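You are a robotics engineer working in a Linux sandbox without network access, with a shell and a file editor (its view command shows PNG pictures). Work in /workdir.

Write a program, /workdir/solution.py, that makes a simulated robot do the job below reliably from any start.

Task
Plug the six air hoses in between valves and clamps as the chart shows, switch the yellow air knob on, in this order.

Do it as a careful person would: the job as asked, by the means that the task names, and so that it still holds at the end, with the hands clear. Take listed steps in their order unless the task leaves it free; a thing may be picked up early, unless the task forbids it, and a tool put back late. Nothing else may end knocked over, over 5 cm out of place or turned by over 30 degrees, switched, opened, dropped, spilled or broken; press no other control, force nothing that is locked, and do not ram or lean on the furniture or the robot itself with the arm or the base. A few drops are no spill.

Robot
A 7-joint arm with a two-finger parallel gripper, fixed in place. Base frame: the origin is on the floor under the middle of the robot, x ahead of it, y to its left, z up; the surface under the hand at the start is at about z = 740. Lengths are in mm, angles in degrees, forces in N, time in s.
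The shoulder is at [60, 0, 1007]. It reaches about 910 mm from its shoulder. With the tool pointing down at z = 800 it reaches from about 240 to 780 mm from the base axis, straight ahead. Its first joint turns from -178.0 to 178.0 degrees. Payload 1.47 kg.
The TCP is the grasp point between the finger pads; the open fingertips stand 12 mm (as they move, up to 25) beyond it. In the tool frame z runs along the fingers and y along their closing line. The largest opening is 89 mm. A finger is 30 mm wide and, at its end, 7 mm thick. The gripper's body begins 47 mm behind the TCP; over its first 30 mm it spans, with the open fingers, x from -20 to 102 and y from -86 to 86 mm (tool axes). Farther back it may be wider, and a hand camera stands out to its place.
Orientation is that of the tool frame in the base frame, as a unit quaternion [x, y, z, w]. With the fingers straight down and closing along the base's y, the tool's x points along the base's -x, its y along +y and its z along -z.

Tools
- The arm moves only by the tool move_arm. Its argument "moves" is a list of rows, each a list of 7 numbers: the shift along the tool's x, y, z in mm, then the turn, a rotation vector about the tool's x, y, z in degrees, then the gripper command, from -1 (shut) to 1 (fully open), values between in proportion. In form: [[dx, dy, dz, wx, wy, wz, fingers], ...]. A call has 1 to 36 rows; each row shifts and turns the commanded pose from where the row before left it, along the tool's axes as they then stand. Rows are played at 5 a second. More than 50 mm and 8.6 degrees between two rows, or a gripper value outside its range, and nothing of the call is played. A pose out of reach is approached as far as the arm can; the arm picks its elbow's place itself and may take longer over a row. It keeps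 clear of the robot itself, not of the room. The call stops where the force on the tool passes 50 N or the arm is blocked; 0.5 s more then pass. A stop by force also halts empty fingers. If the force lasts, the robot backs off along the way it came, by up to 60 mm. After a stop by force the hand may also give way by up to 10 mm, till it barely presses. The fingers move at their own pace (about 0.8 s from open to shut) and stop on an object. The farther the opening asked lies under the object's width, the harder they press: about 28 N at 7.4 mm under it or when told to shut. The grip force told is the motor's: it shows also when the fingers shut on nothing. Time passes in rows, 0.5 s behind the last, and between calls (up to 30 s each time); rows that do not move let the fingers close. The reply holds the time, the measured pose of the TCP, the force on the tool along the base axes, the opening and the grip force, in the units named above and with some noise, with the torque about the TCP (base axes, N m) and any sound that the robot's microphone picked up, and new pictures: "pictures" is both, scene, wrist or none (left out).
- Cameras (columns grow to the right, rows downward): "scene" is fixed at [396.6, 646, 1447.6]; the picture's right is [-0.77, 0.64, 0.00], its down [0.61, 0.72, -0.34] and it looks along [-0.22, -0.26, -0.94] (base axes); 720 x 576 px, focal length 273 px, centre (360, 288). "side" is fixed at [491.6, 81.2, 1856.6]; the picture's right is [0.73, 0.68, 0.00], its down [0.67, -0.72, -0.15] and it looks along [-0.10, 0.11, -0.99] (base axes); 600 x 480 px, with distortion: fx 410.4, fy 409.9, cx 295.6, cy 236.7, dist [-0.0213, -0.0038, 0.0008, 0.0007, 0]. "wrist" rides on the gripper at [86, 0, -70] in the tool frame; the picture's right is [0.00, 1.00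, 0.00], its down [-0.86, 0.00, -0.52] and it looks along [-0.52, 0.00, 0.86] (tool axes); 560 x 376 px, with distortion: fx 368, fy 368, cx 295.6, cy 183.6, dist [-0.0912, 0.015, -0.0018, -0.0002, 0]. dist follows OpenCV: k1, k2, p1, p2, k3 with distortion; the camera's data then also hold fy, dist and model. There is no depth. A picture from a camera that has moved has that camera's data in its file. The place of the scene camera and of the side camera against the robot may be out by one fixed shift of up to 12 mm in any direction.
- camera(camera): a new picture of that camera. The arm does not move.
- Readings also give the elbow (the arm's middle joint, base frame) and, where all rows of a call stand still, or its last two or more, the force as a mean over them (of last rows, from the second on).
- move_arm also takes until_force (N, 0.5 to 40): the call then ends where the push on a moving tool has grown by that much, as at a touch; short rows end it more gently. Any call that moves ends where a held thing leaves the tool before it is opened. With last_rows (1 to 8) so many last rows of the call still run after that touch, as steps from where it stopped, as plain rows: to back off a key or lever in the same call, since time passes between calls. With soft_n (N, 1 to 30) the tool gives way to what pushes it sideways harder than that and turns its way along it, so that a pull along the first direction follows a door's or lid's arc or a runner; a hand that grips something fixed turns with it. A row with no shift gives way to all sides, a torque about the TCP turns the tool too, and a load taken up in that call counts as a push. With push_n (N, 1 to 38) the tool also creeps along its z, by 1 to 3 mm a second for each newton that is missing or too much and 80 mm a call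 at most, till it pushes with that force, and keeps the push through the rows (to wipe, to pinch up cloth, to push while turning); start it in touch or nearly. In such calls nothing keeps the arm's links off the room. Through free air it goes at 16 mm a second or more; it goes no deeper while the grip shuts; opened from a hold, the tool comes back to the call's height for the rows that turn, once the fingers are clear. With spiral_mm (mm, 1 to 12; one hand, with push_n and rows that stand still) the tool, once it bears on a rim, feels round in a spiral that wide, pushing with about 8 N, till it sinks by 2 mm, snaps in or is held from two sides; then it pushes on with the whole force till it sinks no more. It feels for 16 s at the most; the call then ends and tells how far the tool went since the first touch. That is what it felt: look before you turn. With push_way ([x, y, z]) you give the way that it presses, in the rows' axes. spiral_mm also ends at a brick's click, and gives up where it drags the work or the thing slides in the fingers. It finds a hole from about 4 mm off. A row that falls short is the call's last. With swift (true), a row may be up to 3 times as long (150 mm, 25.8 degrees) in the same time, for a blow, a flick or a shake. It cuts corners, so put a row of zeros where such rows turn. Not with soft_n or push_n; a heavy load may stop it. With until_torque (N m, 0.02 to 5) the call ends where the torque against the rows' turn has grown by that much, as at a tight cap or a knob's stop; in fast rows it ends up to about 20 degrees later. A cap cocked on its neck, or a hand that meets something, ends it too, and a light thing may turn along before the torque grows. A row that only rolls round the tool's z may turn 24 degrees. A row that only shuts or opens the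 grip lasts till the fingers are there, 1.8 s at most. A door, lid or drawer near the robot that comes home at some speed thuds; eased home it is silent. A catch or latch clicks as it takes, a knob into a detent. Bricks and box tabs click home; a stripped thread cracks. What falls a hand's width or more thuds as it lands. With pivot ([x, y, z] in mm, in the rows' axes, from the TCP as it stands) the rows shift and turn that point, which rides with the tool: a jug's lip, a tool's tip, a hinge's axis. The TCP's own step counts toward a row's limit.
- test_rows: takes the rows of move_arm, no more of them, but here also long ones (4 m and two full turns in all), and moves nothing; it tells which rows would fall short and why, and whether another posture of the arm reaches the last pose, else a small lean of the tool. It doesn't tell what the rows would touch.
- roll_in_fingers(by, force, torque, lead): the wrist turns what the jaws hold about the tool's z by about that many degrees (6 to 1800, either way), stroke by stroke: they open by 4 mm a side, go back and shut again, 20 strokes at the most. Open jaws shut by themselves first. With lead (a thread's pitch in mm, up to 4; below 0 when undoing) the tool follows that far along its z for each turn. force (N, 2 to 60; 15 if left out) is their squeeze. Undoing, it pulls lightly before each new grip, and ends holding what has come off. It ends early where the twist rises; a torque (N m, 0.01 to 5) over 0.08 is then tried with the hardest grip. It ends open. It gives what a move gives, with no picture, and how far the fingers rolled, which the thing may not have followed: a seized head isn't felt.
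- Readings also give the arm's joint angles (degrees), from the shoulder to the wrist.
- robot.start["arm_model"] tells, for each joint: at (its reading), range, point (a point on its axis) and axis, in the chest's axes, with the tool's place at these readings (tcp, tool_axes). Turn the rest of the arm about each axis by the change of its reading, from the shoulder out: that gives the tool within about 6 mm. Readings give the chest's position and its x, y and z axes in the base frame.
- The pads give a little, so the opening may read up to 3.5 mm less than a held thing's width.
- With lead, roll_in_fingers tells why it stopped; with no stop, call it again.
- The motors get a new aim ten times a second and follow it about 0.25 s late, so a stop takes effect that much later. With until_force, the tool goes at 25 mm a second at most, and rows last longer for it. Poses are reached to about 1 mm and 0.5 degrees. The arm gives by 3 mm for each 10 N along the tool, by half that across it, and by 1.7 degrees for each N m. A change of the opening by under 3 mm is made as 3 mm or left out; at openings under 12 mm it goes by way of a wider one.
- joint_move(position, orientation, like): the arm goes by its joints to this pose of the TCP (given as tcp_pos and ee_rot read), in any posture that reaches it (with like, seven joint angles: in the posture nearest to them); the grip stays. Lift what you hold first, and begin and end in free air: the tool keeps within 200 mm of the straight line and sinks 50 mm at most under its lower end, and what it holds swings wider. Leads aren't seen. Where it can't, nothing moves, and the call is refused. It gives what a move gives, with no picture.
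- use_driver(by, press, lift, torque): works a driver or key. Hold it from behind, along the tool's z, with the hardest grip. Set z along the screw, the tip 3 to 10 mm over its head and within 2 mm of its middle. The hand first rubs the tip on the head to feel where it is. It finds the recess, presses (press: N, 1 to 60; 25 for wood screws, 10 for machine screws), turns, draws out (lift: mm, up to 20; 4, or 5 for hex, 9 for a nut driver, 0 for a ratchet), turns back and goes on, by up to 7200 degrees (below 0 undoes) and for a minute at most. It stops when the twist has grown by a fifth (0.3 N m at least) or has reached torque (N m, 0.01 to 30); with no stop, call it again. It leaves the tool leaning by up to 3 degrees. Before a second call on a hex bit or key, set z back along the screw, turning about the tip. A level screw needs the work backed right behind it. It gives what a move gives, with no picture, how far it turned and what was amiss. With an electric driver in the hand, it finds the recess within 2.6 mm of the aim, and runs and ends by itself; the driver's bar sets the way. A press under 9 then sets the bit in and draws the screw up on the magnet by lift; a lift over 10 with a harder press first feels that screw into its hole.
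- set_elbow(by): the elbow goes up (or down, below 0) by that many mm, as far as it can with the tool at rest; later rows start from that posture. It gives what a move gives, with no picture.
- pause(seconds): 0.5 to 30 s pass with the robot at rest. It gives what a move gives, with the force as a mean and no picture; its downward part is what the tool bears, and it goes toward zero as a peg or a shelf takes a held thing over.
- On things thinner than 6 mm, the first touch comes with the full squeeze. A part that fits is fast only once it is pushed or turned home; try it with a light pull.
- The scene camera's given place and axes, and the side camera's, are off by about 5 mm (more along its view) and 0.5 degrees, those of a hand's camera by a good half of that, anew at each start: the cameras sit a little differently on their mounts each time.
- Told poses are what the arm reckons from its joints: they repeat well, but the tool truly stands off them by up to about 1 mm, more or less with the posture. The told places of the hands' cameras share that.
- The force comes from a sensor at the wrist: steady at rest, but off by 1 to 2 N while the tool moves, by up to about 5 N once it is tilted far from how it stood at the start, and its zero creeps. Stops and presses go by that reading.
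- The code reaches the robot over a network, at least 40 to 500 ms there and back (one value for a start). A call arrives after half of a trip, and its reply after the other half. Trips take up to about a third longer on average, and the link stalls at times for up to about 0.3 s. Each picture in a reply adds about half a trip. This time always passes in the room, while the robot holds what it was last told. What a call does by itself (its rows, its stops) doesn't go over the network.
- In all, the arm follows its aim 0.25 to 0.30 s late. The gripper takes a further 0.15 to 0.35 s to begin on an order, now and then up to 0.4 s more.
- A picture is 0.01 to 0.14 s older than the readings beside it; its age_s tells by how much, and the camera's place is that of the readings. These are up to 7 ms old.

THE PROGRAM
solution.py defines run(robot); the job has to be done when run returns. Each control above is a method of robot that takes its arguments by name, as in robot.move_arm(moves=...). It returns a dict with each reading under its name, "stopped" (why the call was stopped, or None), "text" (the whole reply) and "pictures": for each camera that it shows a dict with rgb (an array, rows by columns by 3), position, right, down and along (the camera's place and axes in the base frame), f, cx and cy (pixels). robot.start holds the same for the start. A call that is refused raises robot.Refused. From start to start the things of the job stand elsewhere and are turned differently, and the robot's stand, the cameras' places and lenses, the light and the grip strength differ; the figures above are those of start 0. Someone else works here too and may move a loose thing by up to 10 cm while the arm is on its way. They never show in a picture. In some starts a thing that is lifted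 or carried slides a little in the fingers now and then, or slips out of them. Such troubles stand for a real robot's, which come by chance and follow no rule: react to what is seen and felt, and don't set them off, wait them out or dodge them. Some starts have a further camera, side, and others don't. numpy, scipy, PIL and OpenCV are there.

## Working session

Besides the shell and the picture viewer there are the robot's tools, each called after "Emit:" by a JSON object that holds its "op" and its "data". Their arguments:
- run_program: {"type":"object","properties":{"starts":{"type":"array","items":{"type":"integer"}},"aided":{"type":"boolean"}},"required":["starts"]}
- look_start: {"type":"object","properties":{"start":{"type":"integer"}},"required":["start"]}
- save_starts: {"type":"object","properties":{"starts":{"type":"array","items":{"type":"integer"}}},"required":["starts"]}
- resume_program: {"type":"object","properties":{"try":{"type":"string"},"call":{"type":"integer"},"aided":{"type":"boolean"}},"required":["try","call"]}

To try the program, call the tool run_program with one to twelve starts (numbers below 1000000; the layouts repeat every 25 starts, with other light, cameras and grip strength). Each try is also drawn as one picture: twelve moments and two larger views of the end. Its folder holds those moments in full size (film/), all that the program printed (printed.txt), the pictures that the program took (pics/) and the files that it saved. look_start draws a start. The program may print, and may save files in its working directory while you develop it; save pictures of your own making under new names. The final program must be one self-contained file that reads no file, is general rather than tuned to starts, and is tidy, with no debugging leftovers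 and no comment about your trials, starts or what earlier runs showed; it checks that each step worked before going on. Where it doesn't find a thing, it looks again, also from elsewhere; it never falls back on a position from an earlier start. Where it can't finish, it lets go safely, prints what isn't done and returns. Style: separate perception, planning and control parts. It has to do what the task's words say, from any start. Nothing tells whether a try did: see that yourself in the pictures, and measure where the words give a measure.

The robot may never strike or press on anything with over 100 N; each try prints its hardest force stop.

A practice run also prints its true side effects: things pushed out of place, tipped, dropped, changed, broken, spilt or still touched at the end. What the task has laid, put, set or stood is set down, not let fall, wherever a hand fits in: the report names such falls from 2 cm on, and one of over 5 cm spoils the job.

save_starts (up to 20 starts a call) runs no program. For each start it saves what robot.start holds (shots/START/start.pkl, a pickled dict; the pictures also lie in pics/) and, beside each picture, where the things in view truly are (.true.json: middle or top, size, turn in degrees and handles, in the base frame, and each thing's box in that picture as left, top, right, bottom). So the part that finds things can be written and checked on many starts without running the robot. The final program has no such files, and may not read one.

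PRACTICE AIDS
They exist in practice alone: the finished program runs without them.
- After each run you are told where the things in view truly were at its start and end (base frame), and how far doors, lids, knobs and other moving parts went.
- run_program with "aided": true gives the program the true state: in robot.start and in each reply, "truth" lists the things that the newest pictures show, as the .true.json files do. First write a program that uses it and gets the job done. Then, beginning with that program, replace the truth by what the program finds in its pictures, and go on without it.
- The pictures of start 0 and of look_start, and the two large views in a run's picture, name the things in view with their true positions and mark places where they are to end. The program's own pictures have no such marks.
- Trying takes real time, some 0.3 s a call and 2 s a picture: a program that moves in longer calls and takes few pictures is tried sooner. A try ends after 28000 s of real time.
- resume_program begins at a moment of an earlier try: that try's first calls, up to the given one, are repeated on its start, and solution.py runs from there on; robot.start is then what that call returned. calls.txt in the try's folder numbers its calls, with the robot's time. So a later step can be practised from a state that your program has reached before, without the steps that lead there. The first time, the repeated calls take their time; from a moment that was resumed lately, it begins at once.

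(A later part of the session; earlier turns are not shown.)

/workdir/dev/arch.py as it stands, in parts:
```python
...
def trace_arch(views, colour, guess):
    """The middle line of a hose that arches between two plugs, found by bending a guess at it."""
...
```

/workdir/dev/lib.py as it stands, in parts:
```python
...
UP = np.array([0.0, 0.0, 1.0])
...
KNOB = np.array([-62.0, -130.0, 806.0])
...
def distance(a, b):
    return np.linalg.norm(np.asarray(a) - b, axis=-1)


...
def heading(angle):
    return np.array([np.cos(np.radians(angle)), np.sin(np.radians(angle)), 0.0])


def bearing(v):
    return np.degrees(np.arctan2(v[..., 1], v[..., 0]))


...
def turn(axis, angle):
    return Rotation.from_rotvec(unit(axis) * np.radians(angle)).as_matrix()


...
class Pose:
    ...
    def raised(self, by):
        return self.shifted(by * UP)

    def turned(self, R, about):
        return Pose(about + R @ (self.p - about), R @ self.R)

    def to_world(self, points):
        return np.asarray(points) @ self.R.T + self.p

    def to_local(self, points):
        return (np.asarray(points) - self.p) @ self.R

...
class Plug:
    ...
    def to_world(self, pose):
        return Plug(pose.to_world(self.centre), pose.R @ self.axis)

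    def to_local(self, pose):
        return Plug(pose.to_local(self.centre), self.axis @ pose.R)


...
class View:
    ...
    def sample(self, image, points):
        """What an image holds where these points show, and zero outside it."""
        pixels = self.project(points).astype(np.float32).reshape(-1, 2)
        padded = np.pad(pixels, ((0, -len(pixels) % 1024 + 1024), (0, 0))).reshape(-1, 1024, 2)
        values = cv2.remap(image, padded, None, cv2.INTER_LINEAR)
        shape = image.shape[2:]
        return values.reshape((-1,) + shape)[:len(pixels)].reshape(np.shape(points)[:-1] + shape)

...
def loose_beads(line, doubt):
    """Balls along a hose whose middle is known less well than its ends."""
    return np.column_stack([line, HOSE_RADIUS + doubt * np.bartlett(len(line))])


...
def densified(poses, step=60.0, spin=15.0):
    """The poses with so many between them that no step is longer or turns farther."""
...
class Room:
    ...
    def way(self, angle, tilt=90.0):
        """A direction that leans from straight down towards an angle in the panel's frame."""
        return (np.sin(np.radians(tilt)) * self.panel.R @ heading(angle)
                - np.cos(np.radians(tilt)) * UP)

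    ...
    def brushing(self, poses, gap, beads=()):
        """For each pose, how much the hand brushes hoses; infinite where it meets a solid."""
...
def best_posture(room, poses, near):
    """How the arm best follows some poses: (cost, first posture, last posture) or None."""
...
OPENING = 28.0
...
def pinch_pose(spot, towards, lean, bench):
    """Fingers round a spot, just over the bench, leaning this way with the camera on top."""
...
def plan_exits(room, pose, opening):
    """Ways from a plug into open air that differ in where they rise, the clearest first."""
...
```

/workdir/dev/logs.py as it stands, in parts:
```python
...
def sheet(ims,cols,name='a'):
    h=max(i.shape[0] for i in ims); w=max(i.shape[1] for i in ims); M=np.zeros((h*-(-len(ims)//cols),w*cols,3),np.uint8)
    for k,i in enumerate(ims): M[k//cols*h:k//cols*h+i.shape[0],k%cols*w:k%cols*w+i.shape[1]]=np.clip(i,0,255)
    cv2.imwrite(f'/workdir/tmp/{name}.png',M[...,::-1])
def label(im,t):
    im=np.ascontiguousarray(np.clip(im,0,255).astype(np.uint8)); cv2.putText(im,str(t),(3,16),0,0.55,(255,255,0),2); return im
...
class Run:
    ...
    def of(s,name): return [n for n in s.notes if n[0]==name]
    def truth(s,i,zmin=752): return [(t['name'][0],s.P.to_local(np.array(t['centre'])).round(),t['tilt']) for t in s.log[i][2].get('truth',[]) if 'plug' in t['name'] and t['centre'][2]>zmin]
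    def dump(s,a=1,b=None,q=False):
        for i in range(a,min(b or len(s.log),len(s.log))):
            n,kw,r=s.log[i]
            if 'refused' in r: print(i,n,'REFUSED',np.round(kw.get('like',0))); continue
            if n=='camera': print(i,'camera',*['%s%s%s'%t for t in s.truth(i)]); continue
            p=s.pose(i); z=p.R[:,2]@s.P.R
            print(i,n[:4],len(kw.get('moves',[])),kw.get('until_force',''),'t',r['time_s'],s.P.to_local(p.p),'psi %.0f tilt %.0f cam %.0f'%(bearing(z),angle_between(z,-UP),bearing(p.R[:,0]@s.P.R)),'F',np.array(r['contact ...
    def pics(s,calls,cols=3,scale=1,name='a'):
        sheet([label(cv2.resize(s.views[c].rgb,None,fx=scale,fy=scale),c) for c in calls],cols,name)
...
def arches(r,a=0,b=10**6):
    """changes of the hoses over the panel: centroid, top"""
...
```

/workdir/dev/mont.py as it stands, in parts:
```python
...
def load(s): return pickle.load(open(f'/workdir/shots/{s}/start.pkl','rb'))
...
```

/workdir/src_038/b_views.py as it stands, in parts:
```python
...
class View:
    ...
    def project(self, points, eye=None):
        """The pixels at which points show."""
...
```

```bash
cd /workdir; sed -n 140,297p src/a_geometry.py; cd dev; python3 -c "
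from logs import *
r=Run('039_start66'); r.pics([132,135,138,142,168,195],3,1)
"
```

```text
    def to_world(self, points):
        return np.asarray(points) @ self.R.T + self.p

    def to_local(self, points):
        return (np.asarray(points) - self.p) @ self.R

    def turn_to(self, other):
        return Rotation.from_matrix(other.R @ self.R.T).as_rotvec(degrees=True)

    def towards(self, other, share):
        part = Rotation.from_rotvec(share * self.turn_to(other), degrees=True).as_matrix()
        return Pose(self.p + share * (other.p - self.p), part @ self.R)


@dataclass(eq=False)
class Plug:
    """A plug's middle and its axis, which points to the tip."""
    centre: np.ndarray
    axis: np.ndarray

    def at(self, station):
        return self.centre + np.multiply.outer(station, self.axis)

    def to_world(self, pose):
        return Plug(pose.to_world(self.centre), pose.R @ self.axis)

    def to_local(self, pose):
        return Plug(pose.to_local(self.centre), self.axis @ pose.R)


def fingertip_z(gap):
    return -30.0 + np.sqrt(55.0 ** 2 - (gap / 2 - 8.85) ** 2)


def finger_boxes(gap):
    """Pad and shank of both fingers as (x from, x to, y from, y to, z from, z to), tool frame."""
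    y, z = gap / 2, fingertip_z(gap)
    one = [(-15, 15, y, y + 7, z - 19, z), (-15, 15, y, y + 13, z - 42, z - 19)]
    return one + [(a, b, -d, -c, e, f) for a, b, c, d, e, f in one]


def body_boxes(gap):
    """Knuckles, housing, the block on its back, the camera and its strut, tool frame."""
    y, z = gap / 2, fingertip_z(gap)
    return [(-15, 15, y, y + 28, -62, z - 42), (-15, 15, -y - 28, -y, -62, z - 42),
            (-12, 12, -y - 46, y + 46, -90, -45), (-24, 24, -48, 48, -85, -47),
            (-37, 37, -50, 50, -185, -85), (-59, -30, -22, 22, -127, -85),
            (74, 107, -21, 21, -100, -64), (35, 80, -7, 7, -130, -90)]


def box_distance(points, boxes):
    """Signed distance of each point to the nearest box."""
    boxes = np.asarray(boxes, float)
    best = np.full(points.shape[:-1], np.inf)
    for low, high in zip(boxes[:, 0::2], boxes[:, 1::2]):
        d = np.maximum(low - points, points - high)
        outside = np.sqrt(np.sum(np.maximum(d, 0) ** 2, axis=-1))
        best = np.minimum(best, outside + np.minimum(d.max(axis=-1), 0))
    return best


def box_range(frame, boxes, eye, rays):
    """How far each ray goes from the eye till it meets one of a frame's boxes."""
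    boxes, ways = np.asarray(boxes, float), (rays @ frame.R)[:, None] + 1e-9
    low, high = ((boxes[:, k::2] - frame.to_local(eye)) / ways for k in (0, 1))
    enter, leave = np.minimum(low, high).max(axis=-1), np.maximum(low, high).min(axis=-1)
    return np.where((enter < leave) & (leave > 0), enter, np.inf).min(axis=-1)


def box_points(boxes, spacing):
    """A lattice of points on the faces of boxes."""
    points = []
    for box in boxes:
        ticks = [np.linspace(a, b, int(np.ceil((b - a) / spacing)) + 1)
                 for a, b in zip(box[0::2], box[1::2])]
        lattice = np.stack(np.meshgrid(*ticks), axis=-1).reshape(-1, 3)
        points.append(lattice[box_distance(lattice, [box]) > -1e-6])
    return np.vstack(points)


def link_turn(joint, angle):
    c, s, one = np.cos(angle), np.sin(angle), np.ones_like(angle)
    ct, st = np.cos(LINK_TWIST[joint]), np.sin(LINK_TWIST[joint])
    rows = [c, -s, 0 * one, s * ct, c * ct, -st * one, s * st, c * st, ct * one]
    return np.stack(rows, axis=-1).reshape(np.shape(angle) + (3, 3))


def link_frames(q):
    """Origins and axes of the seven links for joint angles q; the last link is the tool."""
    q = np.radians(np.asarray(q, float) * JOINT_SIGN + JOINT_ZERO)
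    p, R = SHOULDER, np.broadcast_to(np.eye(3), q.shape[:-1] + (3, 3))
    origins, axes = [], []
    for joint in range(7):
        p = p + R[..., 0] * LINK_A[joint]
        R = R @ link_turn(joint, q[..., joint])
        p = p + R[..., 2] * LINK_D[joint]
        origins.append(p)
        axes.append(R)
    return np.stack(origins, axis=-2), np.stack(axes, axis=-3)


def joint_margin(q):
    return np.minimum(q - JOINT_RANGE[:, 0], JOINT_RANGE[:, 1] - q).min(axis=-1)


def spare_reach(shoulder):
    """How much longer the arm is than it need be, given the shoulder's place in the tool frame."""
    x, y, z = np.moveaxis(shoulder, -1, 0)
    return UPPER_ARM + FOREARM - np.hypot(z + LINK_D[6], np.hypot(x, y) - LINK_A[6])


def inverse_kinematics(pose):
    """Joint angles that reach a pose, for a sweep of the last joint."""
    q7 = np.radians(np.arange(-170.0, 171.0, 2.5))
    R6 = pose.R @ np.swapaxes(link_turn(6, q7), -1, -2)
    wrist = pose.p - pose.R[:, 2] * LINK_D[6] - R6[..., 0] * LINK_A[6]
    shoulder = np.einsum("nji,nj->ni", R6, SHOULDER - wrist)
    with np.errstate(invalid="ignore", divide="ignore"):
        bend = np.arccos((UPPER_ARM ** 2 + FOREARM ** 2 - np.sum(shoulder ** 2, 1))
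                         / (2 * UPPER_ARM * FOREARM))
        q4 = bend - np.arctan2(LINK_A[3], LINK_D[2]) - np.arctan2(LINK_A[4], LINK_D[4])
        radial = -LINK_A[3] * np.cos(q4) - LINK_D[2] * np.sin(q4) - LINK_A[4]
        axial = -LINK_A[3] * np.sin(q4) + LINK_D[2] * np.cos(q4) - LINK_D[4]
        roll = np.arcsin(shoulder[:, 2] / radial)
    found = []
    for q5 in (roll, np.pi - roll):
        q6 = np.arctan2(axial, radial * np.cos(q5)) - np.arctan2(shoulder[:, 1], shoulder[:, 0])
        R3 = R6 @ np.swapaxes(link_turn(3, q4) @ link_turn(4, q5) @ link_turn(5, q6), -1, -2)
        for side in (1, -1):
            q1 = np.arctan2(side * R3[:, 1, 2], side * R3[:, 0, 2])
            q2 = side * np.arccos(np.clip(R3[:, 2, 2], -1, 1))
            q3 = np.arctan2(side * R3[:, 2, 1], -side * R3[:, 2, 0])
            found.append(np.column_stack([q1, q2, q3, q4, q5, q6, q7]))
    q = np.degrees(np.vstack(found))
    q = wrapped((q[np.isfinite(q).all(axis=1)] - JOINT_ZERO) * JOINT_SIGN)
    return q[joint_margin(q) > 5]


def track(q, poses):
    """Follow poses from each of the postures q with the least joint motion.

    Returns the joint angles (pose, posture, joint) and which postures never fell short.
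    """
    q, trail = np.array(q, float), []
    kept = np.ones(len(q), bool)
    for pose in poses:
        for _ in range(3):
            origins, axes = link_frames(q)
            miss = Rotation.from_matrix(pose.R @ np.swapaxes(axes[:, 6], 1, 2)).as_rotvec()
            error = np.hstack([pose.p - origins[:, 6], 200 * miss])
            spin = axes[..., 2] * JOINT_SIGN[:, None]
            jacobian = np.concatenate([np.cross(spin, origins[:, 6:] - origins), 200 * spin], 2)
            normal = np.swapaxes(jacobian, 1, 2) @ jacobian + 25 * np.eye(6)
            q = q + np.degrees(jacobian @ np.linalg.solve(normal, error[..., None]))[..., 0]
        kept &= (np.linalg.norm(error, axis=1) < 2) & (joint_margin(q) > 5)
        trail.append(q)
    return np.array(trail), kept
```

View /workdir/tmp/a.png

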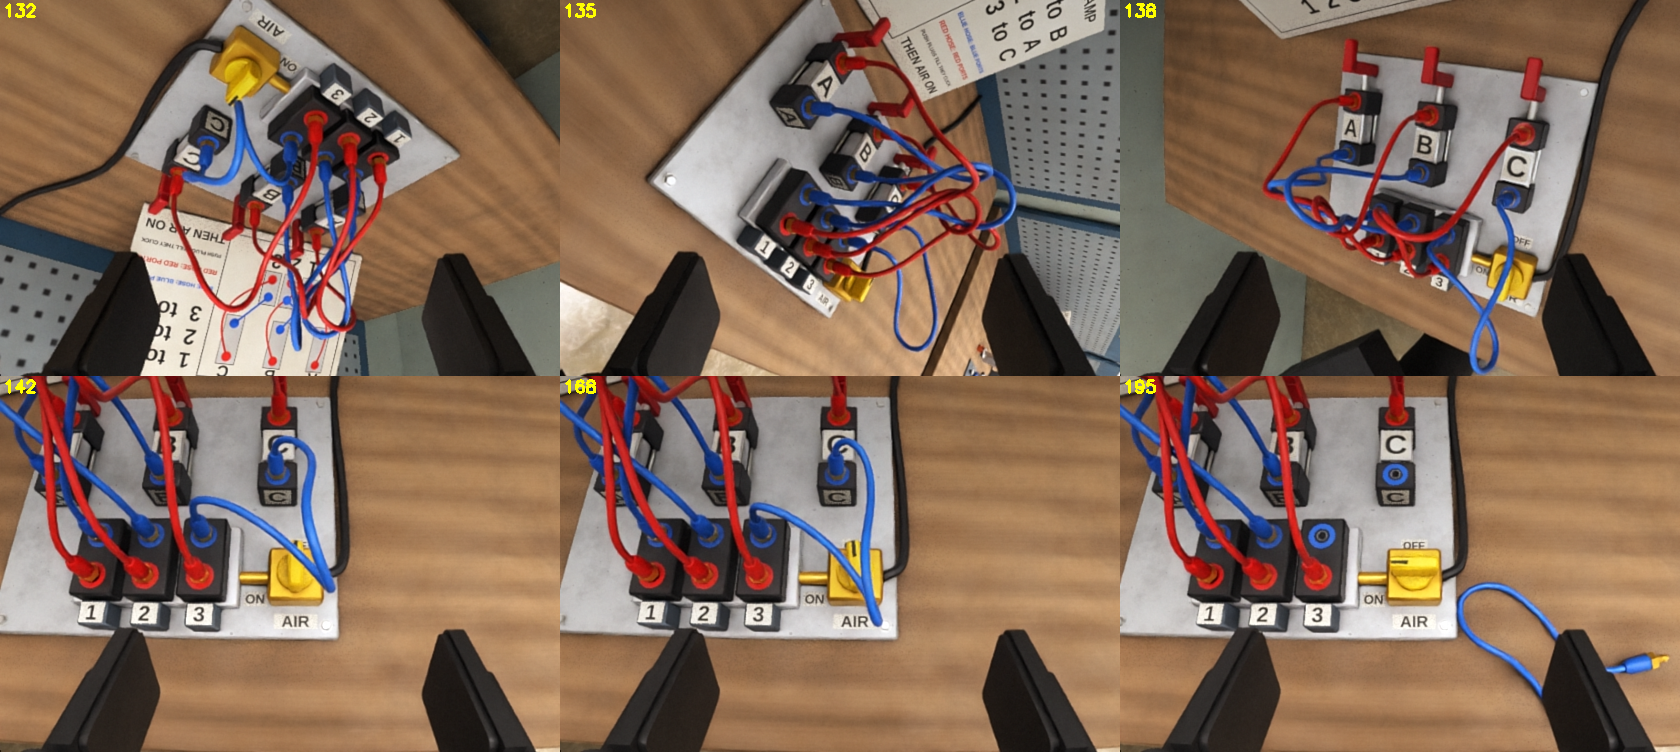

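```bash
cd /workdir/dev; cat arch.py | head -50; cat > t47.py <<'EOF'
# trace finished arches in the final check of past runs
from logs import *
import sys, time, os
runs=sorted(d.split('/')[-1] for d in glob.glob('/workdir/runs/03[789]_*'))
ims=[]; out={}
for name in runs:
    r=Run(name)
    ch=r.of('check_plugs')
    if not ch: continue
    n=ch[-1]; vs=[v for c,v in r.views.items() if n[1]<=c<n[4]]
    room=[a for m in r.notes if m[0]=='plan_knob' for a in m[2] if isinstance(a,Room)]
    if not room: continue
    room=room[0]; t=time.time(); lines={}
    for ports,beads in room.arches.items():
        lines[ports]=trace_arch(vs,ports[0][1],*map(room.seated_plug,ports),beads[:,:3])
    tr=[(t['name'][0],np.array(t['centre']),t['top_z']) for v in vs for t in r.log[v.call][2].get('truth',[]) if 'air hose' in t['name']]
    s=''
    for ports,l in lines.items():
        if l is None: s+=' %s%s:None'%(ports[0][0],ports[0][1][0]); continue
        dev=distance(l[:,None],room.arches[ports][:,:3]).min(1).max()
        e=min([distance(l.mean(0),c) for k,c,z in tr if k==ports[0][1][0]] or [99])
        s+=' %s%s:d%.0f e%.0f'%(ports[0][0],ports[0][1][0],dev,e)
    print(name,'%.1fs'%(time.time()-t),s,flush=True); out[name]=(r.P,lines,[v.call for v in vs])
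pickle.dump(out,open('/workdir/tmp/arches.pkl','wb'))
EOF
python3 t47.py
```

```text
from logs import *
def trace_arch(views, colour, guess):
    """The middle line of a hose that arches between two plugs, found by bending a guess at it."""
    gaps = []
    for view in views:
        gap = cv2.distanceTransform((view.maps[colour] < 0.5).astype(np.uint8), cv2.DIST_L2, 3)
        gaps.append(np.where(view.unhidden > 0, np.sqrt(gap), HID).astype(np.float32) - HID)
    t, waves = np.linspace(0, 1, len(guess))[:, None], np.arange(1, 7)
    bends = np.sin(np.pi * waves * t) * np.tanh(7 * t) * np.tanh(7 - 7 * t) / waves ** 1.5
    chance, best = np.random.default_rng(0), np.zeros((1, len(waves), 3))
    for spread in np.geomspace(S0, 3, N):
        trials = np.vstack([best, chance.choice(best, 1000) + chance.normal(0, spread, (1000, len(waves), 3))])
        lines = guess + bends @ trials
        steps = np.diff(lines, axis=1)
        cost = (sum(view.sample(gap, lines) for view, gap in zip(views, gaps)).mean(axis=1)
                + W1 * np.abs(np.linalg.norm(steps, axis=2).sum(axis=1) - HOSE_LENGTH)
                + W2 * np.linalg.norm(trials, axis=(1, 2)))
        best = trials[np.argsort(cost)[:K]]
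    return guess + bends @ best[0]
HID,S0,N,W1,W2,K=1.5,45,25,0.02,0.005,30
def load():
    E=pickle.load(open('/workdir/tmp/ends.pkl','rb'))
    return E
def views_e(e):
    vs=[]
    for p,h,g in e['pics']:
        v=View(p,h,g); v.correct(e['mount'],e['white'],e['room'].panel); vs.append(v)
    return vs
def draw(v,line,col):
    im=v.im
    for x,y in v.project(line): cv2.circle(im,(int(x),int(y)),2,col,-1)
def tr(e,guess,line):
    ts=e['truth']
    if not ts: return None
    first=e['room'].seated_plug(e['first']).centre
    def ends(t): return min(distance(np.array(c),first+21*UP) for c in t['corners'])
    t=min(ts,key=ends)
    return t if ends(t)<12 else None
if __name__=='__main__':
    import time,sys
    E=load(); ims=[]; errs=[]
    for e in E:
        vs=views_e(e); guess=arch_beads(e['room'].seated_plug(e['first']),e['plug'])[:,:3]
        t0=time.time(); line=trace_arch(vs,e['first'][1],guess); dt=time.time()-t0
        t=tr(e,guess,line)
        e['line']=line
        if t:
            def err(l): return distance((l.min(0)+l.max(0))/2,np.array(t['centre'])), distance(l.mean(0),np.array(t['centre'])), l[:,2].max()+3-t['top_z']
            errs.append([*err(guess),*err(line),distance(line,guess).max()])
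            if e['res']!='ok' or errs[-1][4]>12: print(e['name'],e['call'],np.array(errs[-1]),e['res'][:30])
037_start40 7.2s  1b:d44 e6 Ab:d61 e1 1r:d52 e12 2r:d39 e1 Cb:d59 e4 3r:d48 e1
037_start41 7.0s  1b:d105 e1 Ab:None 1r:d55 e0 2r:d39 e2 Cb:d60 e1 3r:d49 e2
037_start42 6.7s  1b:d37 e2 Ab:d43 e12 1r:d59 e1 2r:d30 e1 Cb:d48 e1 3r:None
037_start43 6.9s  1b:d41 e2 Ab:d62 e3 1r:d48 e2 2r:d22 e1 Cb:d51 e2 3r:d47 e2
037_start44 6.6s  1b:d70 e2 Ab:d59 e1 1r:d58 e2 2r:d42 e2 Cb:None 3r:d51 e8
037_start46 6.5s  1b:d37 e1 Ab:d77 e16 1r:d51 e2 2r:d42 e1 Cb:d56 e1 3r:d40 e0
037_start47 7.2s  1b:d53 e2 Ab:d63 e3 1r:d41 e2 2r:d41 e1 Cb:None 3r:d38 e18
037_start48 7.2s  1b:d36 e1 Ab:d62 e1 1r:d56 e1 2r:None Cb:d57 e1 3r:d47 e2
037_start49 7.2s  1b:d51 e3 Ab:d42 e2 1r:d38 e2 2r:d43 e2 Cb:None 3r:None
037_start52 7.0s  1b:d47 e1 Ab:d59 e1 1r:d42 e2 2r:d60 e15 Cb:d77 e8 3r:d39 e1
037_start56 7.1s  1b:d64 e1 Ab:d63 e1 1r:d67 e1 2r:d38 e2 Cb:None 3r:d39 e2
038_start60 7.0s  1b:d45 e2 Ab:d42 e1 1r:d36 e1 2r:d56 e21 Cb:d62 e14 3r:d45 e3
038_start61 6.6s  1b:d42 e11 Ab:d71 e1 1r:d41 e1 2r:d41 e5 Cb:d71 e2 3r:d57 e1
038_start62 6.8s  1b:d73 e1 Ab:d63 e3 1r:d52 e2 2r:d34 e3 Cb:None 3r:d40 e25
038_start64 7.5s  1b:d36 e1 Ab:d65 e9 1r:d64 e9 2r:d19 e1 Cb:d81 e29 3r:d61 e1
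038_start65 7.1s  1b:d48 e1 Ab:d62 e3 1r:d47 e0 2r:d23 e1 Cb:None 3r:d45 e2
038_start68 7.1s  1b:d33 e2 Ab:d71 e2 1r:d61 e1 2r:d27 e4 Cb:d66 e43 3r:d41 e1
038_start69 6.9s  1b:d45 e3 Ab:d46 e4 1r:d46 e1 2r:d41 e2 Cb:d62 e12 3r:d31 e9
038_start70 6.9s  1b:d40 e3 Ab:d53 e2 1r:d53 e2 2r:d43 e1 Cb:d69 e12 3r:d39 e2
038_start77 6.7s  1b:d55 e3 Ab:d68 e2 1r:d44 e2 2r:d53 e12 Cb:d47 e7 3r:d42 e1
038_start81 7.2s  1b:d50 e3 Ab:d42 e8 1r:d48 e1 2r:d46 e16 Cb:d48 e2 3r:d45 e1
039_start66 7.3s  1b:d36 e2 Ab:d65 e2 1r:d63 e2 2r:d36 e1 Cb:d126 e2 3r:d53 e1
```

```bash
cd /workdir/dev; cat > t48.py <<'EOF'
from logs import *
import sys
out=pickle.load(open('/workdir/tmp/arches.pkl','rb')); ims=[]
cols=[(0,255,0),(255,255,0),(255,0,255),(0,255,255),(255,255,255),(255,140,0)]
for name in sys.argv[1:]:
    r=Run(name); P,lines,calls=out[name]
    for c in calls:
        v=r.views[c]; im=label(v.rgb,name[-2:]+' '+str(c))
        for col,l in zip(cols,lines.values()):
            if l is not None:
                for x,y in v.project(l): cv2.circle(im,(int(x),int(y)),1,col,-1)
        ims.append(im)
sheet(ims,3)
EOF
python3 t48.py 037_start49 038_start62 038_start68; sed -n 1,75p ../src/b_views.py
```

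```text
# =================================================================================================
# Perception
# =================================================================================================


def ramp(values, low, high):
    return np.clip((values - low) / (high - low), 0, 1)


class View:
    """A picture, its camera, and the hand that may hide part of it."""

    def __init__(self, picture, hand=None, gap=FULL_GAP):
        self.rgb = np.asarray(picture["rgb"], np.float32)
        self.focal = np.array([picture["f"], picture.get("fy", picture["f"])], float)
        self.centre = np.array([picture["cx"], picture["cy"]], float)
        self.distortion = np.array(picture.get("dist", np.zeros(5)), float)
        axes = np.column_stack([picture["right"], picture["down"], picture["along"]])
        self.told = Pose(np.array(picture["position"], float),
                         Rotation.from_matrix(axes).as_matrix())
        self.hand, self.gap = hand, gap
        self.correct(np.zeros(6), np.ones(3))

    def mounted(self, mount):
        twist = Rotation.from_rotvec(mount[3:], degrees=True).as_matrix()
        return Pose(self.told.to_world(mount[:3]), self.told.R @ twist)

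    def correct(self, mount, white, panel=None):
        """Allow for how the camera sits on its mount and for its colour cast.

        Brass has to be told from the bench's wood; before the panel a duller shade will do.
        """
        self.eye = self.mounted(mount)
        r, g, b = np.moveaxis(np.log(self.rgb / white.astype(np.float32) + 8), -1, 0)
        duller = np.float32(0.3) * (self.outline(panel, [PLATE_MIDDLE]) if panel else 0)
        self.maps = {"red": ramp(r - np.maximum(g, b), 0.55, 0.95),
                     "blue": ramp(b - r, 0.2, 0.6) * ramp(b - g, 0.05, 0.25),
                     "brass": ramp(g - b + duller, 0.62, 0.95) * ramp(r - g, 0.7, 0.5)}

    def project(self, points, eye=None):
        """The pixels at which points show."""
        local = (eye or self.eye).to_local(points)
        depth = np.maximum(local[..., 2], 1e-3)
        x, y = np.clip(local[..., 0] / depth, -2, 2), np.clip(local[..., 1] / depth, -2, 2)
        k1, k2, p1, p2, k3 = self.distortion
        r2 = x * x + y * y
        radial = 1 + r2 * (k1 + r2 * (k2 + r2 * k3))
        bent = [x * radial + 2 * p1 * x * y + p2 * (r2 + 2 * x * x),
                y * radial + 2 * p2 * x * y + p1 * (r2 + 2 * y * y)]
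        pixels = np.stack(bent, axis=-1) * self.focal + self.centre
        return np.where((r2 < 4)[..., None], pixels, -1e3)

    def rays(self, pixels):
        """The directions in which pixels look."""
        matrix = np.eye(3)
        matrix[[0, 1], [0, 1]], matrix[:2, 2] = self.focal, self.centre
        flat = cv2.undistortPoints(np.reshape(pixels, (-1, 1, 2)).astype(float), matrix,
                                   self.distortion)[:, 0]
        return unit(np.column_stack([flat, np.ones(len(flat))]) @ self.eye.R.T)

    def sample(self, image, points):
        """What an image holds where these points show, and zero outside it."""
        pixels = self.project(points).astype(np.float32).reshape(-1, 2)
        padded = np.pad(pixels, ((0, -len(pixels) % 1024 + 1024), (0, 0))).reshape(-1, 1024, 2)
        values = cv2.remap(image, padded, None, cv2.INTER_LINEAR)
        shape = image.shape[2:]
        return values.reshape((-1,) + shape)[:len(pixels)].reshape(np.shape(points)[:-1] + shape)

    def outline(self, frame, boxes):
        """The mask of the pixels that boxes cover."""
        mask = np.zeros(self.rgb.shape[:2], np.uint8)
        for box in boxes:
            pixels = self.project(frame.to_world(box_points([box], 12)))
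            pixels = pixels[pixels[:, 0] > -1e3]
```

View /workdir/tmp/a.png

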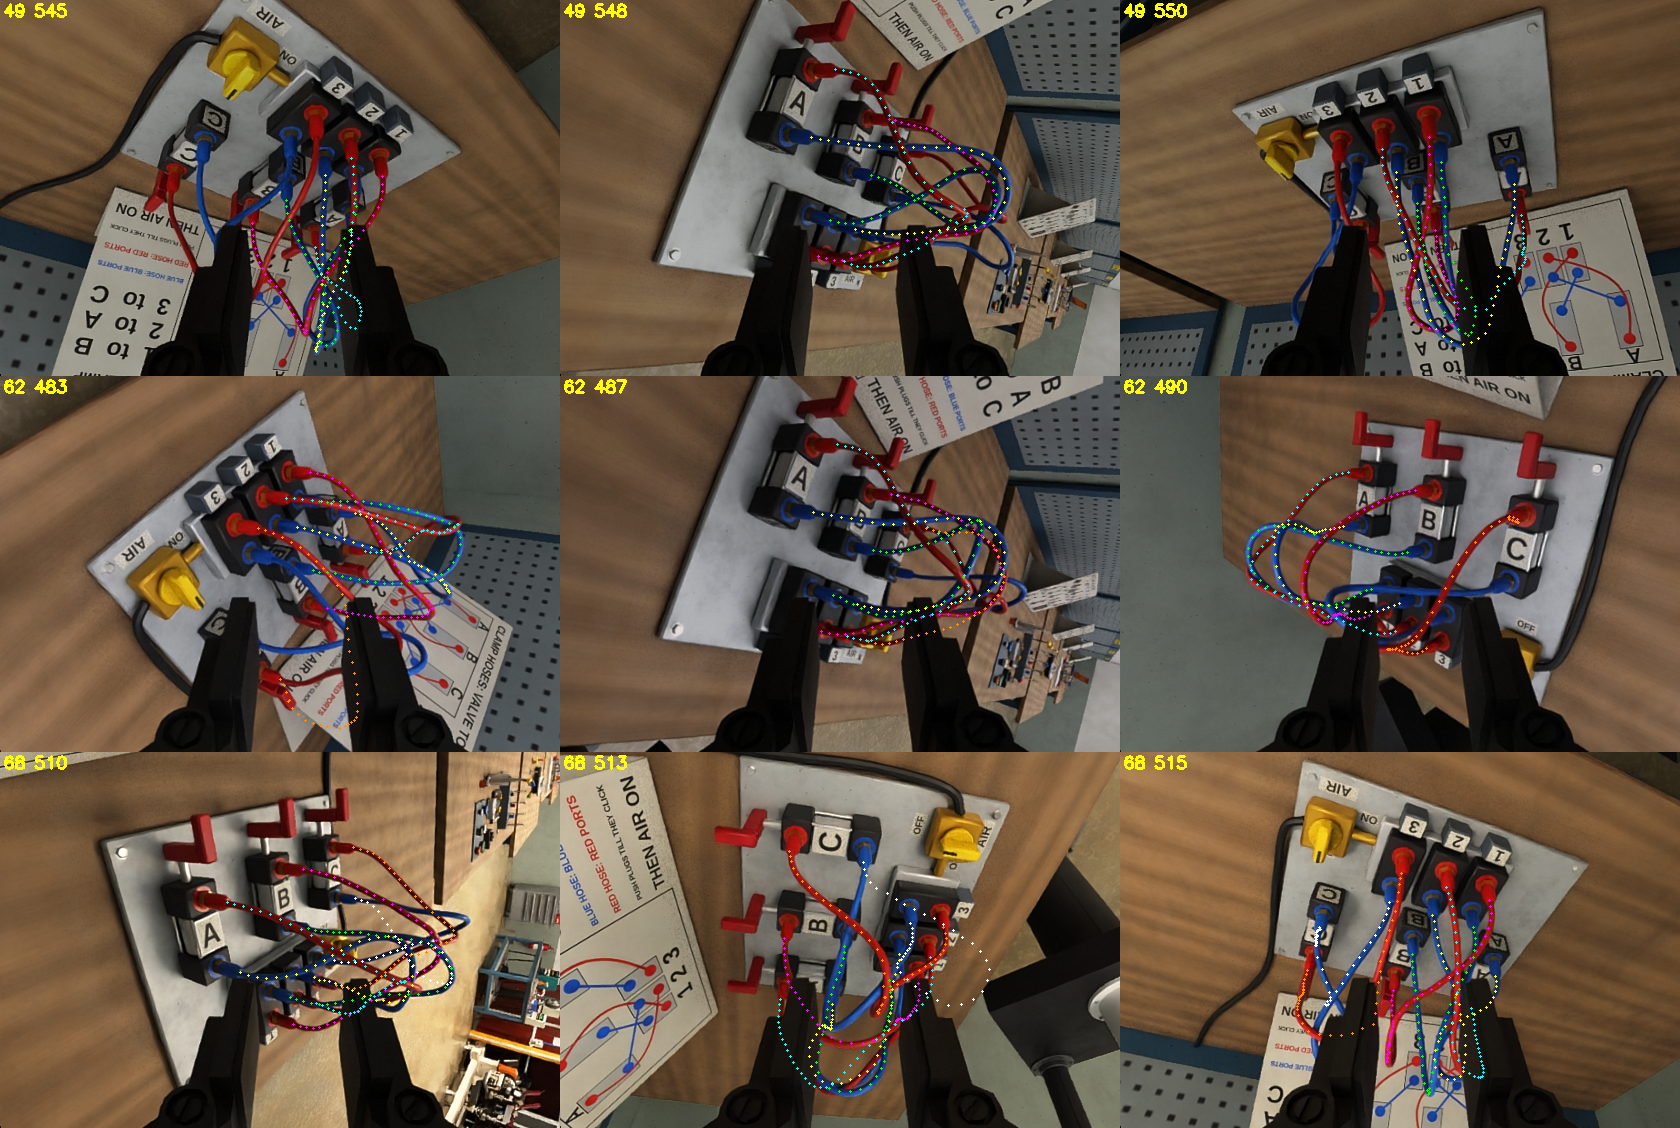

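```bash
cd /workdir/dev; cat > t49.py <<'EOF'
from logs import *
out=pickle.load(open('/workdir/tmp/arches.pkl','rb'))
name='039_start66'; r=Run(name); P,lines,calls=out[name]
room=[a for m in r.notes if m[0]=='plan_knob' for a in m[2] if isinstance(a,Room)][0]
for k,l in lines.items(): room.arches[k]=loose_beads(l,6)
print(P.to_local(lines[('C','blue'),('3','blue')])[::2].round())
top=room.panel.to_world(KNOB); near=np.array(r.log[141][2]['joint angles'])
for flip,lean in itertools.product((0,180),(0,15,-15,30,-30,45,-45,60,-60)):
    upright = pinch_pose(top - 7 * UP, room.way(flip), 0, top[2] - 15)
    hold = upright.turned(turn(upright.R[:, 1], lean), top - 7 * UP)
    poses = [hold.turned(turn(UP, part), top) for part in np.linspace(0, 93, 8)]
    b=room.brushing([p.raised(20) for p in poses],OPENING)
    e=[min(room.brushing(densified(w,45),OPENING).max() for w in plan_exits(room,p.raised(20),OPENING)[:1] or [[p]]) for p in (poses[0],poses[-1])]
    f=best_posture(room,poses,near)
    print(flip,lean,'psi %.0f'%bearing(hold.R[:,2]@P.R),b.round(),np.round(e),f and round(f[0]))
EOF
python3 t49.py
```

```text
[[  33. -112.  821.]
 [  31. -117.  839.]
 [  24. -128.  852.]
 [   9. -136.  860.]
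 [  -7. -140.  870.]
 [ -22. -140.  881.]
 [ -37. -138.  892.]
 [ -53. -135.  902.]
 [ -70. -136.  910.]
 [ -89. -139.  909.]
 [-103. -145.  899.]
 [-105. -151.  881.]
 [ -96. -147.  866.]
 [ -82. -137.  859.]
 [ -68. -125.  859.]
 [ -57. -110.  861.]
 [ -47.  -94.  864.]
 [ -39.  -77.  864.]
 [ -32.  -61.  857.]
 [ -31.  -51.  841.]
 [ -32.  -48.  822.]]
0 0 psi 0 [450. 450. 450. 450. 450. 450. 450. 450.] [224. 373.] 28
0 15 psi -0 [448. 449. 450. 450. 450. 450. 450. 450.] [177. 260.] 32
0 -15 psi 180 [450. 450. 450. 450. 450. 369. 248. 169.] [224. 169.] 32
0 30 psi -0 [450. 450. 450. 450. 450. 450. 450. 319.] [342. 210.] 66
0 -30 psi 180 [450. 450. 450. 450. 450. 190. 288. 450.] [450. 271.] 38
0 45 psi -0 [435. 450. 450. 450. 425. 311. 187.  83.] [321.  54.] 71
0 -45 psi 180 [450. 450. 450. 450.  inf  inf  inf  inf] [ inf 450.] 52
0 60 psi 0 [124. 187. 202. 192. 134.  59.  22.   5.] [69.  1.] 91
0 -60 psi -180 [inf inf inf inf inf inf inf inf] [inf inf] None
180 0 psi 0 [450. 450. 450. 450. 450. 450. 450. 450.] [224. 373.] 38
180 15 psi 180 [450. 450. 450. 450. 450. 369. 248. 169.] [224. 169.] 41
180 -15 psi -0 [448. 449. 450. 450. 450. 450. 450. 450.] [177. 260.] 43
180 30 psi 180 [450. 450. 450. 450. 450. 450. 202. 271.] [450. 271.] 44
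180 -30 psi -0 [450. 450. 450. 450. 450. 450. 450. 319.] [342. 210.] 54
180 45 psi 180 [450. 450. 450. 450. 450. 450. 450. 450.] [450. 432.] 68
180 -45 psi -0 [435. 450. 450. 450. 425. 311. 187.  83.] [321.  54.] 58
180 60 psi 180 [450. 450. 450. 450. 450.  inf  inf  inf] [ inf 450.] None
180 -60 psi -0 [124. 187. 202. 192. 134.  59.  22.   5.] [69.  1.] 60
```

```bash
cd /workdir/dev; cat > t50.py <<'EOF'
from logs import *
runs=sorted(d.split('/')[-1] for d in glob.glob('/workdir/runs/03[789]_*'))
for name in runs:
    r=Run(name)
    tq=[(x['moment'],x['stopped'] and x['stopped'][:18]) for n,kw,x in r.log if 'until_torque' in kw]
    print(name,[n[3] for n in r.of('knob_angle')],tq)
    if name=='038_start66':
        print([(i,p) for i in r.views for c,p,t in r.truth(i) if c=='r' and distance(p[:2],[-70,48])<4][:8])
    if name=='038_start60':
        n=r.of('switch_on')[0]; r.dump(n[1],n[4])
        print([t for t in r.log[n[1]:n[4]][-1][2]['truth'] if 'knob' in t['name']])
        v=r.views[r.of('check_plugs')[0][1]+1] if r.of('check_plugs')[0][1]+1 in r.views else None
r=Run('037_start49'); ims=[]
for c in (545,550):
    v=r.views[c]; x,y=v.project(r.P.to_world(KNOB)).astype(int); im=cv2.resize(v.rgb[max(y-60,0):y+50,x-50:x+50],None,fx=6,fy=6,interpolation=cv2.INTER_CUBIC); im=label(im,c)
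    for z in (806,796,791,786,777):
        for a in range(0,360,10):
            px,py=v.project(r.P.to_world([KNOB[0],KNOB[1],z]+18*heading(a))); cv2.circle(im,(int((px-x+50+.5)*6),int((py-max(y-60,0)+.5)*6)),1,{806:(255,0,0),796:(0,255,0),791:(0,0,255),786:(255,255,255),777:(255,0,255)}[z],-1)
    ims.append(im)
sheet(ims,2)
EOF
python3 t50.py
```

```text
037_start40 [0.0, 88.0] [([-0.23, -0.05, -0.17], 'stopped in row 35:')]
037_start41 [-2.0, 90.0] [([0.0, 0.26, -0.1], 'stopped in row 35:')]
037_start42 [-2.0, 94.0] [([-0.05, 0.05, -0.15], 'stopped in row 35:')]
037_start43 [0.0, 86.0] [([0.02, 0.05, -0.13], 'stopped in row 35:')]
037_start44 [-2.0, 90.0] [([-0.01, 0.24, -0.27], 'stopped in row 35:')]
037_start45 [] []
037_start46 [2.0, 86.0] [([-0.13, 0.03, -0.15], 'stopped in row 35:')]
037_start47 [0.0, 90.0] [([0.02, -0.15, -0.18], 'stopped in row 35:')]
037_start48 [0.0, 84.0] [([-0.26, 0.03, -0.2], 'stopped in row 35:')]
037_start49 [4.0, 92.0] [([0.24, 0.09, -0.15], 'stopped in row 35:')]
037_start52 [4.0, 86.0] [([0.25, 0.3, -0.06], 'stopped in row 35:')]
037_start56 [-2.0, 88.0] [([-0.24, -0.18, -0.29], 'stopped in row 35:')]
038_start60 [0.0, 90.0] [([-0.08, -0.11, -0.1], 'stopped in row 35:')]
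574 join 0  t 1305.3 [-164.4 -130.7  977.3] psi -0 tilt 51 cam -0 F [ 0.3  0.6 -0.1] gap 28.0   
575 camera b[ 33.   1. 798.]1 b[-31.  49. 800.]1 b[ 33. 113. 798.]1 b[-32.   2. 800.]0 b[  33. -110.  799.]1 b[-32. -47. 800.]1 r[-70.  49. 800.]1 r[102.   1. 798.]1 r[-70.   1. 800.]1 r[102. 113. 799.]2
576 join 0  t 1309.5 [-117.4 -169.6 1002. ] psi 19 tilt 51 cam -73 F [0.  0.1 0.1] gap 28.0   
577 join 0  t 1312.2 [-150.3 -248.8 1026.4] psi 22 tilt 32 cam -152 F [0.1 0.6 0.1] gap 28.0   
578 join 0  t 1313.7 [ -71.3 -130.2 1034.9] psi 0 tilt 30 cam 180 F [0.4 0.7 0. ] gap 28.0   
579 move 7  t 1315.8 [ -69.8 -130.2  854.1] psi -0 tilt 30 cam 180 F [0.7 0.4 0.8] gap 28.0   
580 move 1  t 1316.7 [ -70.3 -130.4  845. ] psi -0 tilt 30 cam 180 F [0.1 0.5 0. ] gap 28.0   
581 move 8 4 t 1319.0 [ -71.2 -130.5  814. ] psi -0 tilt 30 cam 180 F [0.1 0.4 0. ] gap 28.0   
582 move 1  t 1320.5 [ -71.1 -129.   814.4] psi 0 tilt 30 cam -180 F [-0.8  3.2  2.2] gap 12.0   
583 move 35  t 1328.4 [ -62.4 -137.9  814.7] psi 91 tilt 30 cam -90 F [-0.1  0.9  0.7] gap 12.0 click stopped in row 35: the torque grew by the amount asked; the  
584 move 1  t 1329.7 [ -62.4 -137.9  814.6] psi 91 tilt 30 cam -90 F [-0.2  0.5  0.3] gap 28.0   
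585 move 11 6 t 1339.2 [ -62.8 -137.6 1034.5] psi 91 tilt 30 cam -90 F [0.1 0.4 0.2] gap 28.0   
586 join 0  t 1343.2 [-164.2 -129.8  976.7] psi -0 tilt 51 cam -0 F [ 0.3  0.6 -0.2] gap 28.0   
587 camera b[ 33.   1. 798.]1 b[-31.  49. 800.]1 b[ 33. 113. 798.]1 b[-32.   2. 800.]0 b[  33. -110.  799.]1 b[-32. -47. 800.]1 r[-70.  49. 800.]1 r[102.   1. 798.]1 r[-70.   1. 800.]1 r[102. 113. 799.]2
[]
038_start61 [-2.0, 86.0] [([-0.12, 0.06, -0.34], 'stopped in row 35:')]
038_start62 [2.0, 90.0] [([0.22, 0.14, -0.08], 'stopped in row 35:')]
038_start63 [] []
038_start64 [0.0, 88.0] [([-0.02, 0.09, -0.13], 'stopped in row 35:')]
038_start65 [0.0, 86.0] [([0.06, -0.07, -0.24], 'stopped in row 35:')]
038_start66 [] []
[(227, array([-70.,  50., 850.])), (249, array([-70.,  47., 800.])), (251, array([-70.,  47., 800.])), (254, array([-70.,  47., 800.])), (257, array([-70.,  47., 800.])), (262, array([-70.,  47., 800.])), (283, array([-70.,  47., 800.])), (286, array([-70.,  47., 800.]))]
038_start68 [-4.0, 96.0] [([0.02, 0.05, -0.25], 'stopped in row 35:')]
038_start69 [0.0, 84.0] [([0.13, 0.13, -0.16], 'stopped in row 35:')]
038_start70 [0.0, 92.0] [([-0.06, -0.04, -0.4], 'stopped in row 35:')]
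038_start77 [0.0, 84.0] [([0.12, 0.36, -0.09], 'stopped in row 35:')]
038_start81 [2.0, 86.0] [([-0.37, 0.08, -0.32], 'stopped in row 35:')]
039_start66 [-104.0, 32.0, 6.0, 86.0] [([0.13, -0.08, -0.36], 'stopped in row 35:')]
```

View /workdir/tmp/a.png

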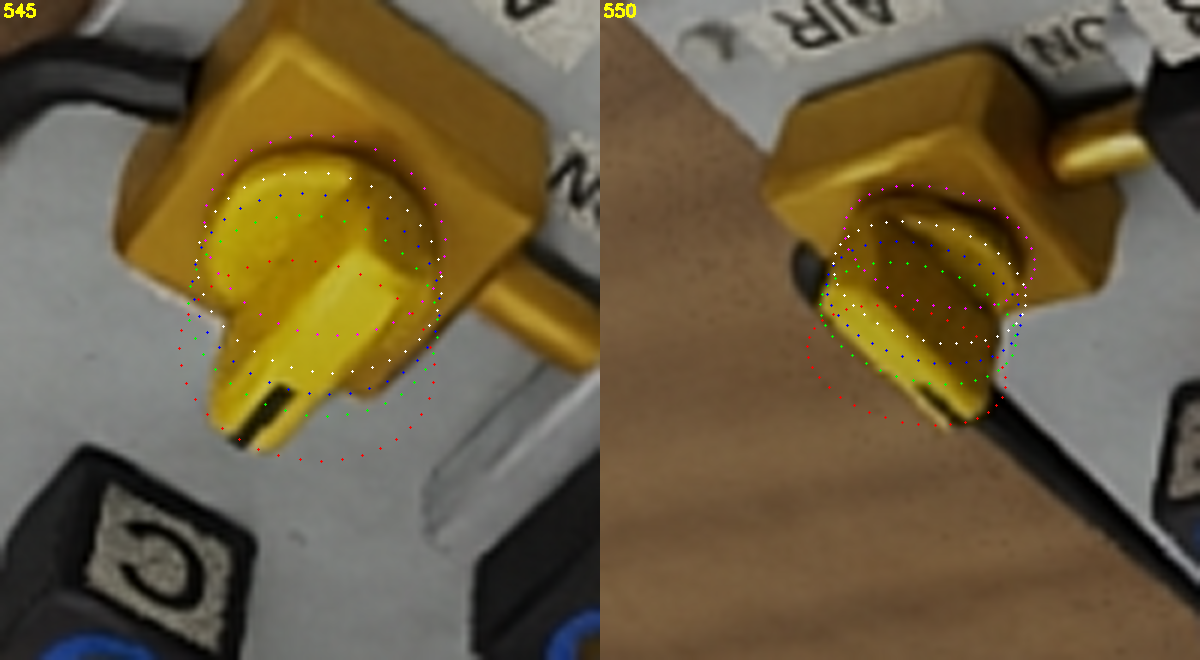

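```bash
cd /workdir/dev; cat > t51.py <<'EOF'
from logs import *
def ka(view, panel):
    angles = np.arange(-20, 112, 2)
    marks = np.array([[KNOB + radius * heading(angle) + offset * heading(angle + 90)
                       for radius in range(7, 17) for offset in (-3.6, 0, 3.6)]
                      for angle in angles])
    shine = np.log(view.sample(view.rgb, panel.to_world(marks)).max(axis=-1) + 8)
    left, middle, right = np.median(shine.reshape(len(angles), -1, 3), axis=1).T
    contrast = cv2.blur(np.minimum(left, right) - middle, (1, 3))[:, 0]
    b=contrast.argmax()
    return int(angles[b]), round(float(contrast.max()),2), round(float(contrast[np.abs(angles-angles[b])>25].max()),2)
runs=sorted(d.split('/')[-1] for d in glob.glob('/workdir/runs/03[4789]_*'))
for name in runs:
    r=Run(name)
    print(name,[ka(r.views[n[2][0][1]],r.P) for n in r.of('knob_angle')], [ka(v,r.P) for n in r.of('check_plugs')[-1:] for c,v in r.views.items() if n[1]<=c<n[4]])
EOF
python3 t51.py
```

```text
034_start17 [(0, 0.95, 0.03), (86, 0.95, 0.14)] [(52, -0.0, -0.02), (2, 0.83, 0.2), (0, 0.9, 0.17)]
034_start19 [(-2, 0.63, 0.03), (92, 0.76, 0.08)] [(94, 0.05, -0.04), (0, 0.56, 0.06), (0, 0.41, 0.08)]
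034_start25 [(2, 1.14, 0.04), (90, 1.17, 0.2)] [(8, 0.08, 0.03), (70, 0.01, 0.0), (2, 1.12, 0.15)]
034_start26 [(-6, 1.18, 0.05), (92, 1.15, 0.23)] [(4, 0.07, -0.07), (40, 0.04, 0.03), (-14, 0.56, 0.05)]
034_start31 [] []
034_start32 [(4, 0.72, 0.12), (90, 0.74, 0.15)] [(110, -0.01, -0.04), (2, 0.68, 0.04), (-6, 0.05, -0.01)]
034_start34 [(-2, 1.01, 0.03), (86, 0.9, 0.15)] [(-2, 0.8, 0.02), (12, 0.05, 0.04), (62, 0.05, 0.01)]
034_start35 [(2, 1.12, 0.06), (92, 1.18, 0.21)] [(2, 1.18, 0.04), (100, 0.03, -0.01), (-4, 0.8, 0.03)]
034_start36 [(2, 1.02, 0.04), (88, 1.05, 0.21)] [(44, 0.1, -0.03), (2, 0.55, 0.09), (-2, 0.22, 0.02)]
034_start38 [(-2, 0.77, 0.04), (86, 0.88, 0.07)] [(38, 0.09, 0.01), (70, 0.32, -0.04), (2, 0.61, 0.04)]
037_start40 [(0, 1.0, 0.12), (88, 0.95, 0.13)] [(-4, 0.03, 0.02), (0, 0.91, 0.08), (-10, 0.1, -0.0)]
037_start41 [(-2, 1.19, 0.05), (90, 1.11, 0.21)] [(76, 0.12, -0.0), (-2, 1.09, 0.06), (-2, 0.24, 0.03)]
037_start42 [(-2, 1.04, 0.03), (94, 0.97, 0.29)] [(72, 0.22, 0.05), (-6, 1.05, 0.13), (0, 1.02, 0.15)]
037_start43 [(0, 0.9, 0.07), (86, 1.14, 0.03)] [(74, 0.24, 0.04), (2, 1.09, 0.25), (-2, 1.18, 0.13)]
037_start44 [(-2, 0.98, 0.03), (90, 0.85, 0.06)] [(8, 0.12, 0.07), (0, 0.82, 0.11), (98, 0.05, 0.01)]
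037_start45 [] []
037_start46 [(2, 1.19, 0.04), (86, 1.08, 0.17)] [(2, 1.11, 0.01), (-2, 0.06, -0.0), (2, 0.92, 0.01)]
037_start47 [(0, 0.93, 0.05), (90, 0.84, 0.16)] [(86, 0.49, 0.02), (66, 0.03, 0.02), (-2, 0.4, 0.04)]
037_start48 [(0, 1.22, 0.09), (84, 1.15, 0.17)] [(36, 0.13, 0.08), (4, 1.3, 0.21), (90, 0.32, 0.02)]
037_start49 [(4, 1.14, 0.07), (92, 1.15, 0.25)] [(0, 1.35, 0.01), (70, 0.15, 0.04), (-4, 0.74, 0.01)]
037_start52 [(4, 1.09, 0.05), (86, 0.96, 0.08)] [(34, 0.3, 0.09), (4, 0.94, 0.02), (0, 0.78, 0.08)]
037_start56 [(-2, 1.03, 0.07), (88, 0.86, 0.14)] [(12, 0.05, 0.02), (2, 0.74, 0.13), (96, 0.25, 0.01)]
038_start60 [(0, 1.06, 0.05), (90, 0.99, 0.14)] [(4, 0.93, 0.02), (70, 0.13, -0.11), (2, 0.42, -0.0)]
038_start61 [(-2, 0.91, 0.03), (86, 0.85, 0.05)] [(10, 0.05, 0.02), (28, 0.05, -0.09), (0, 0.69, 0.04)]
038_start62 [(2, 1.17, 0.07), (90, 1.12, 0.21)] [(-2, 1.13, 0.03), (26, -0.0, -0.07), (90, 0.06, 0.02)]
038_start63 [] []
038_start64 [(0, 1.01, 0.07), (88, 1.01, 0.17)] [(6, 0.06, -0.04), (4, 0.93, 0.05), (-4, 0.22, 0.03)]
038_start65 [(0, 1.19, 0.06), (86, 1.2, 0.21)] [(48, 0.58, 0.08), (-2, 1.19, 0.04), (-4, 0.44, 0.01)]
038_start66 [] []
038_start68 [(-4, 1.23, 0.14), (96, 1.14, 0.24)] [(0, 0.06, -0.02), (2, 1.35, 0.26), (2, 1.15, 0.06)]
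038_start69 [(0, 0.97, 0.08), (84, 1.05, 0.1)] [(22, 0.06, -0.04), (2, 0.98, 0.07), (-6, 0.06, 0.0)]
038_start70 [(0, 1.06, 0.01), (92, 0.95, 0.17)] [(74, 0.01, -0.01), (12, 0.2, 0.04), (-2, 0.82, 0.03)]
038_start77 [(0, 0.78, 0.09), (84, 0.74, 0.02)] [(110, 0.08, 0.08), (4, 0.35, 0.19), (-10, 0.1, 0.02)]
038_start81 [(2, 0.74, 0.06), (86, 0.81, 0.14)] [(106, 0.16, -0.03), (0, 0.74, 0.01), (2, 0.67, 0.19)]
039_start66 [(28, 0.19, 0.07), (-2, 0.91, 0.51), (6, 1.05, 0.16), (86, 0.82, 0.11)] [(4, 0.49, 0.01), (0, 0.2, -0.0), (20, 0.21, 0.19)]
```

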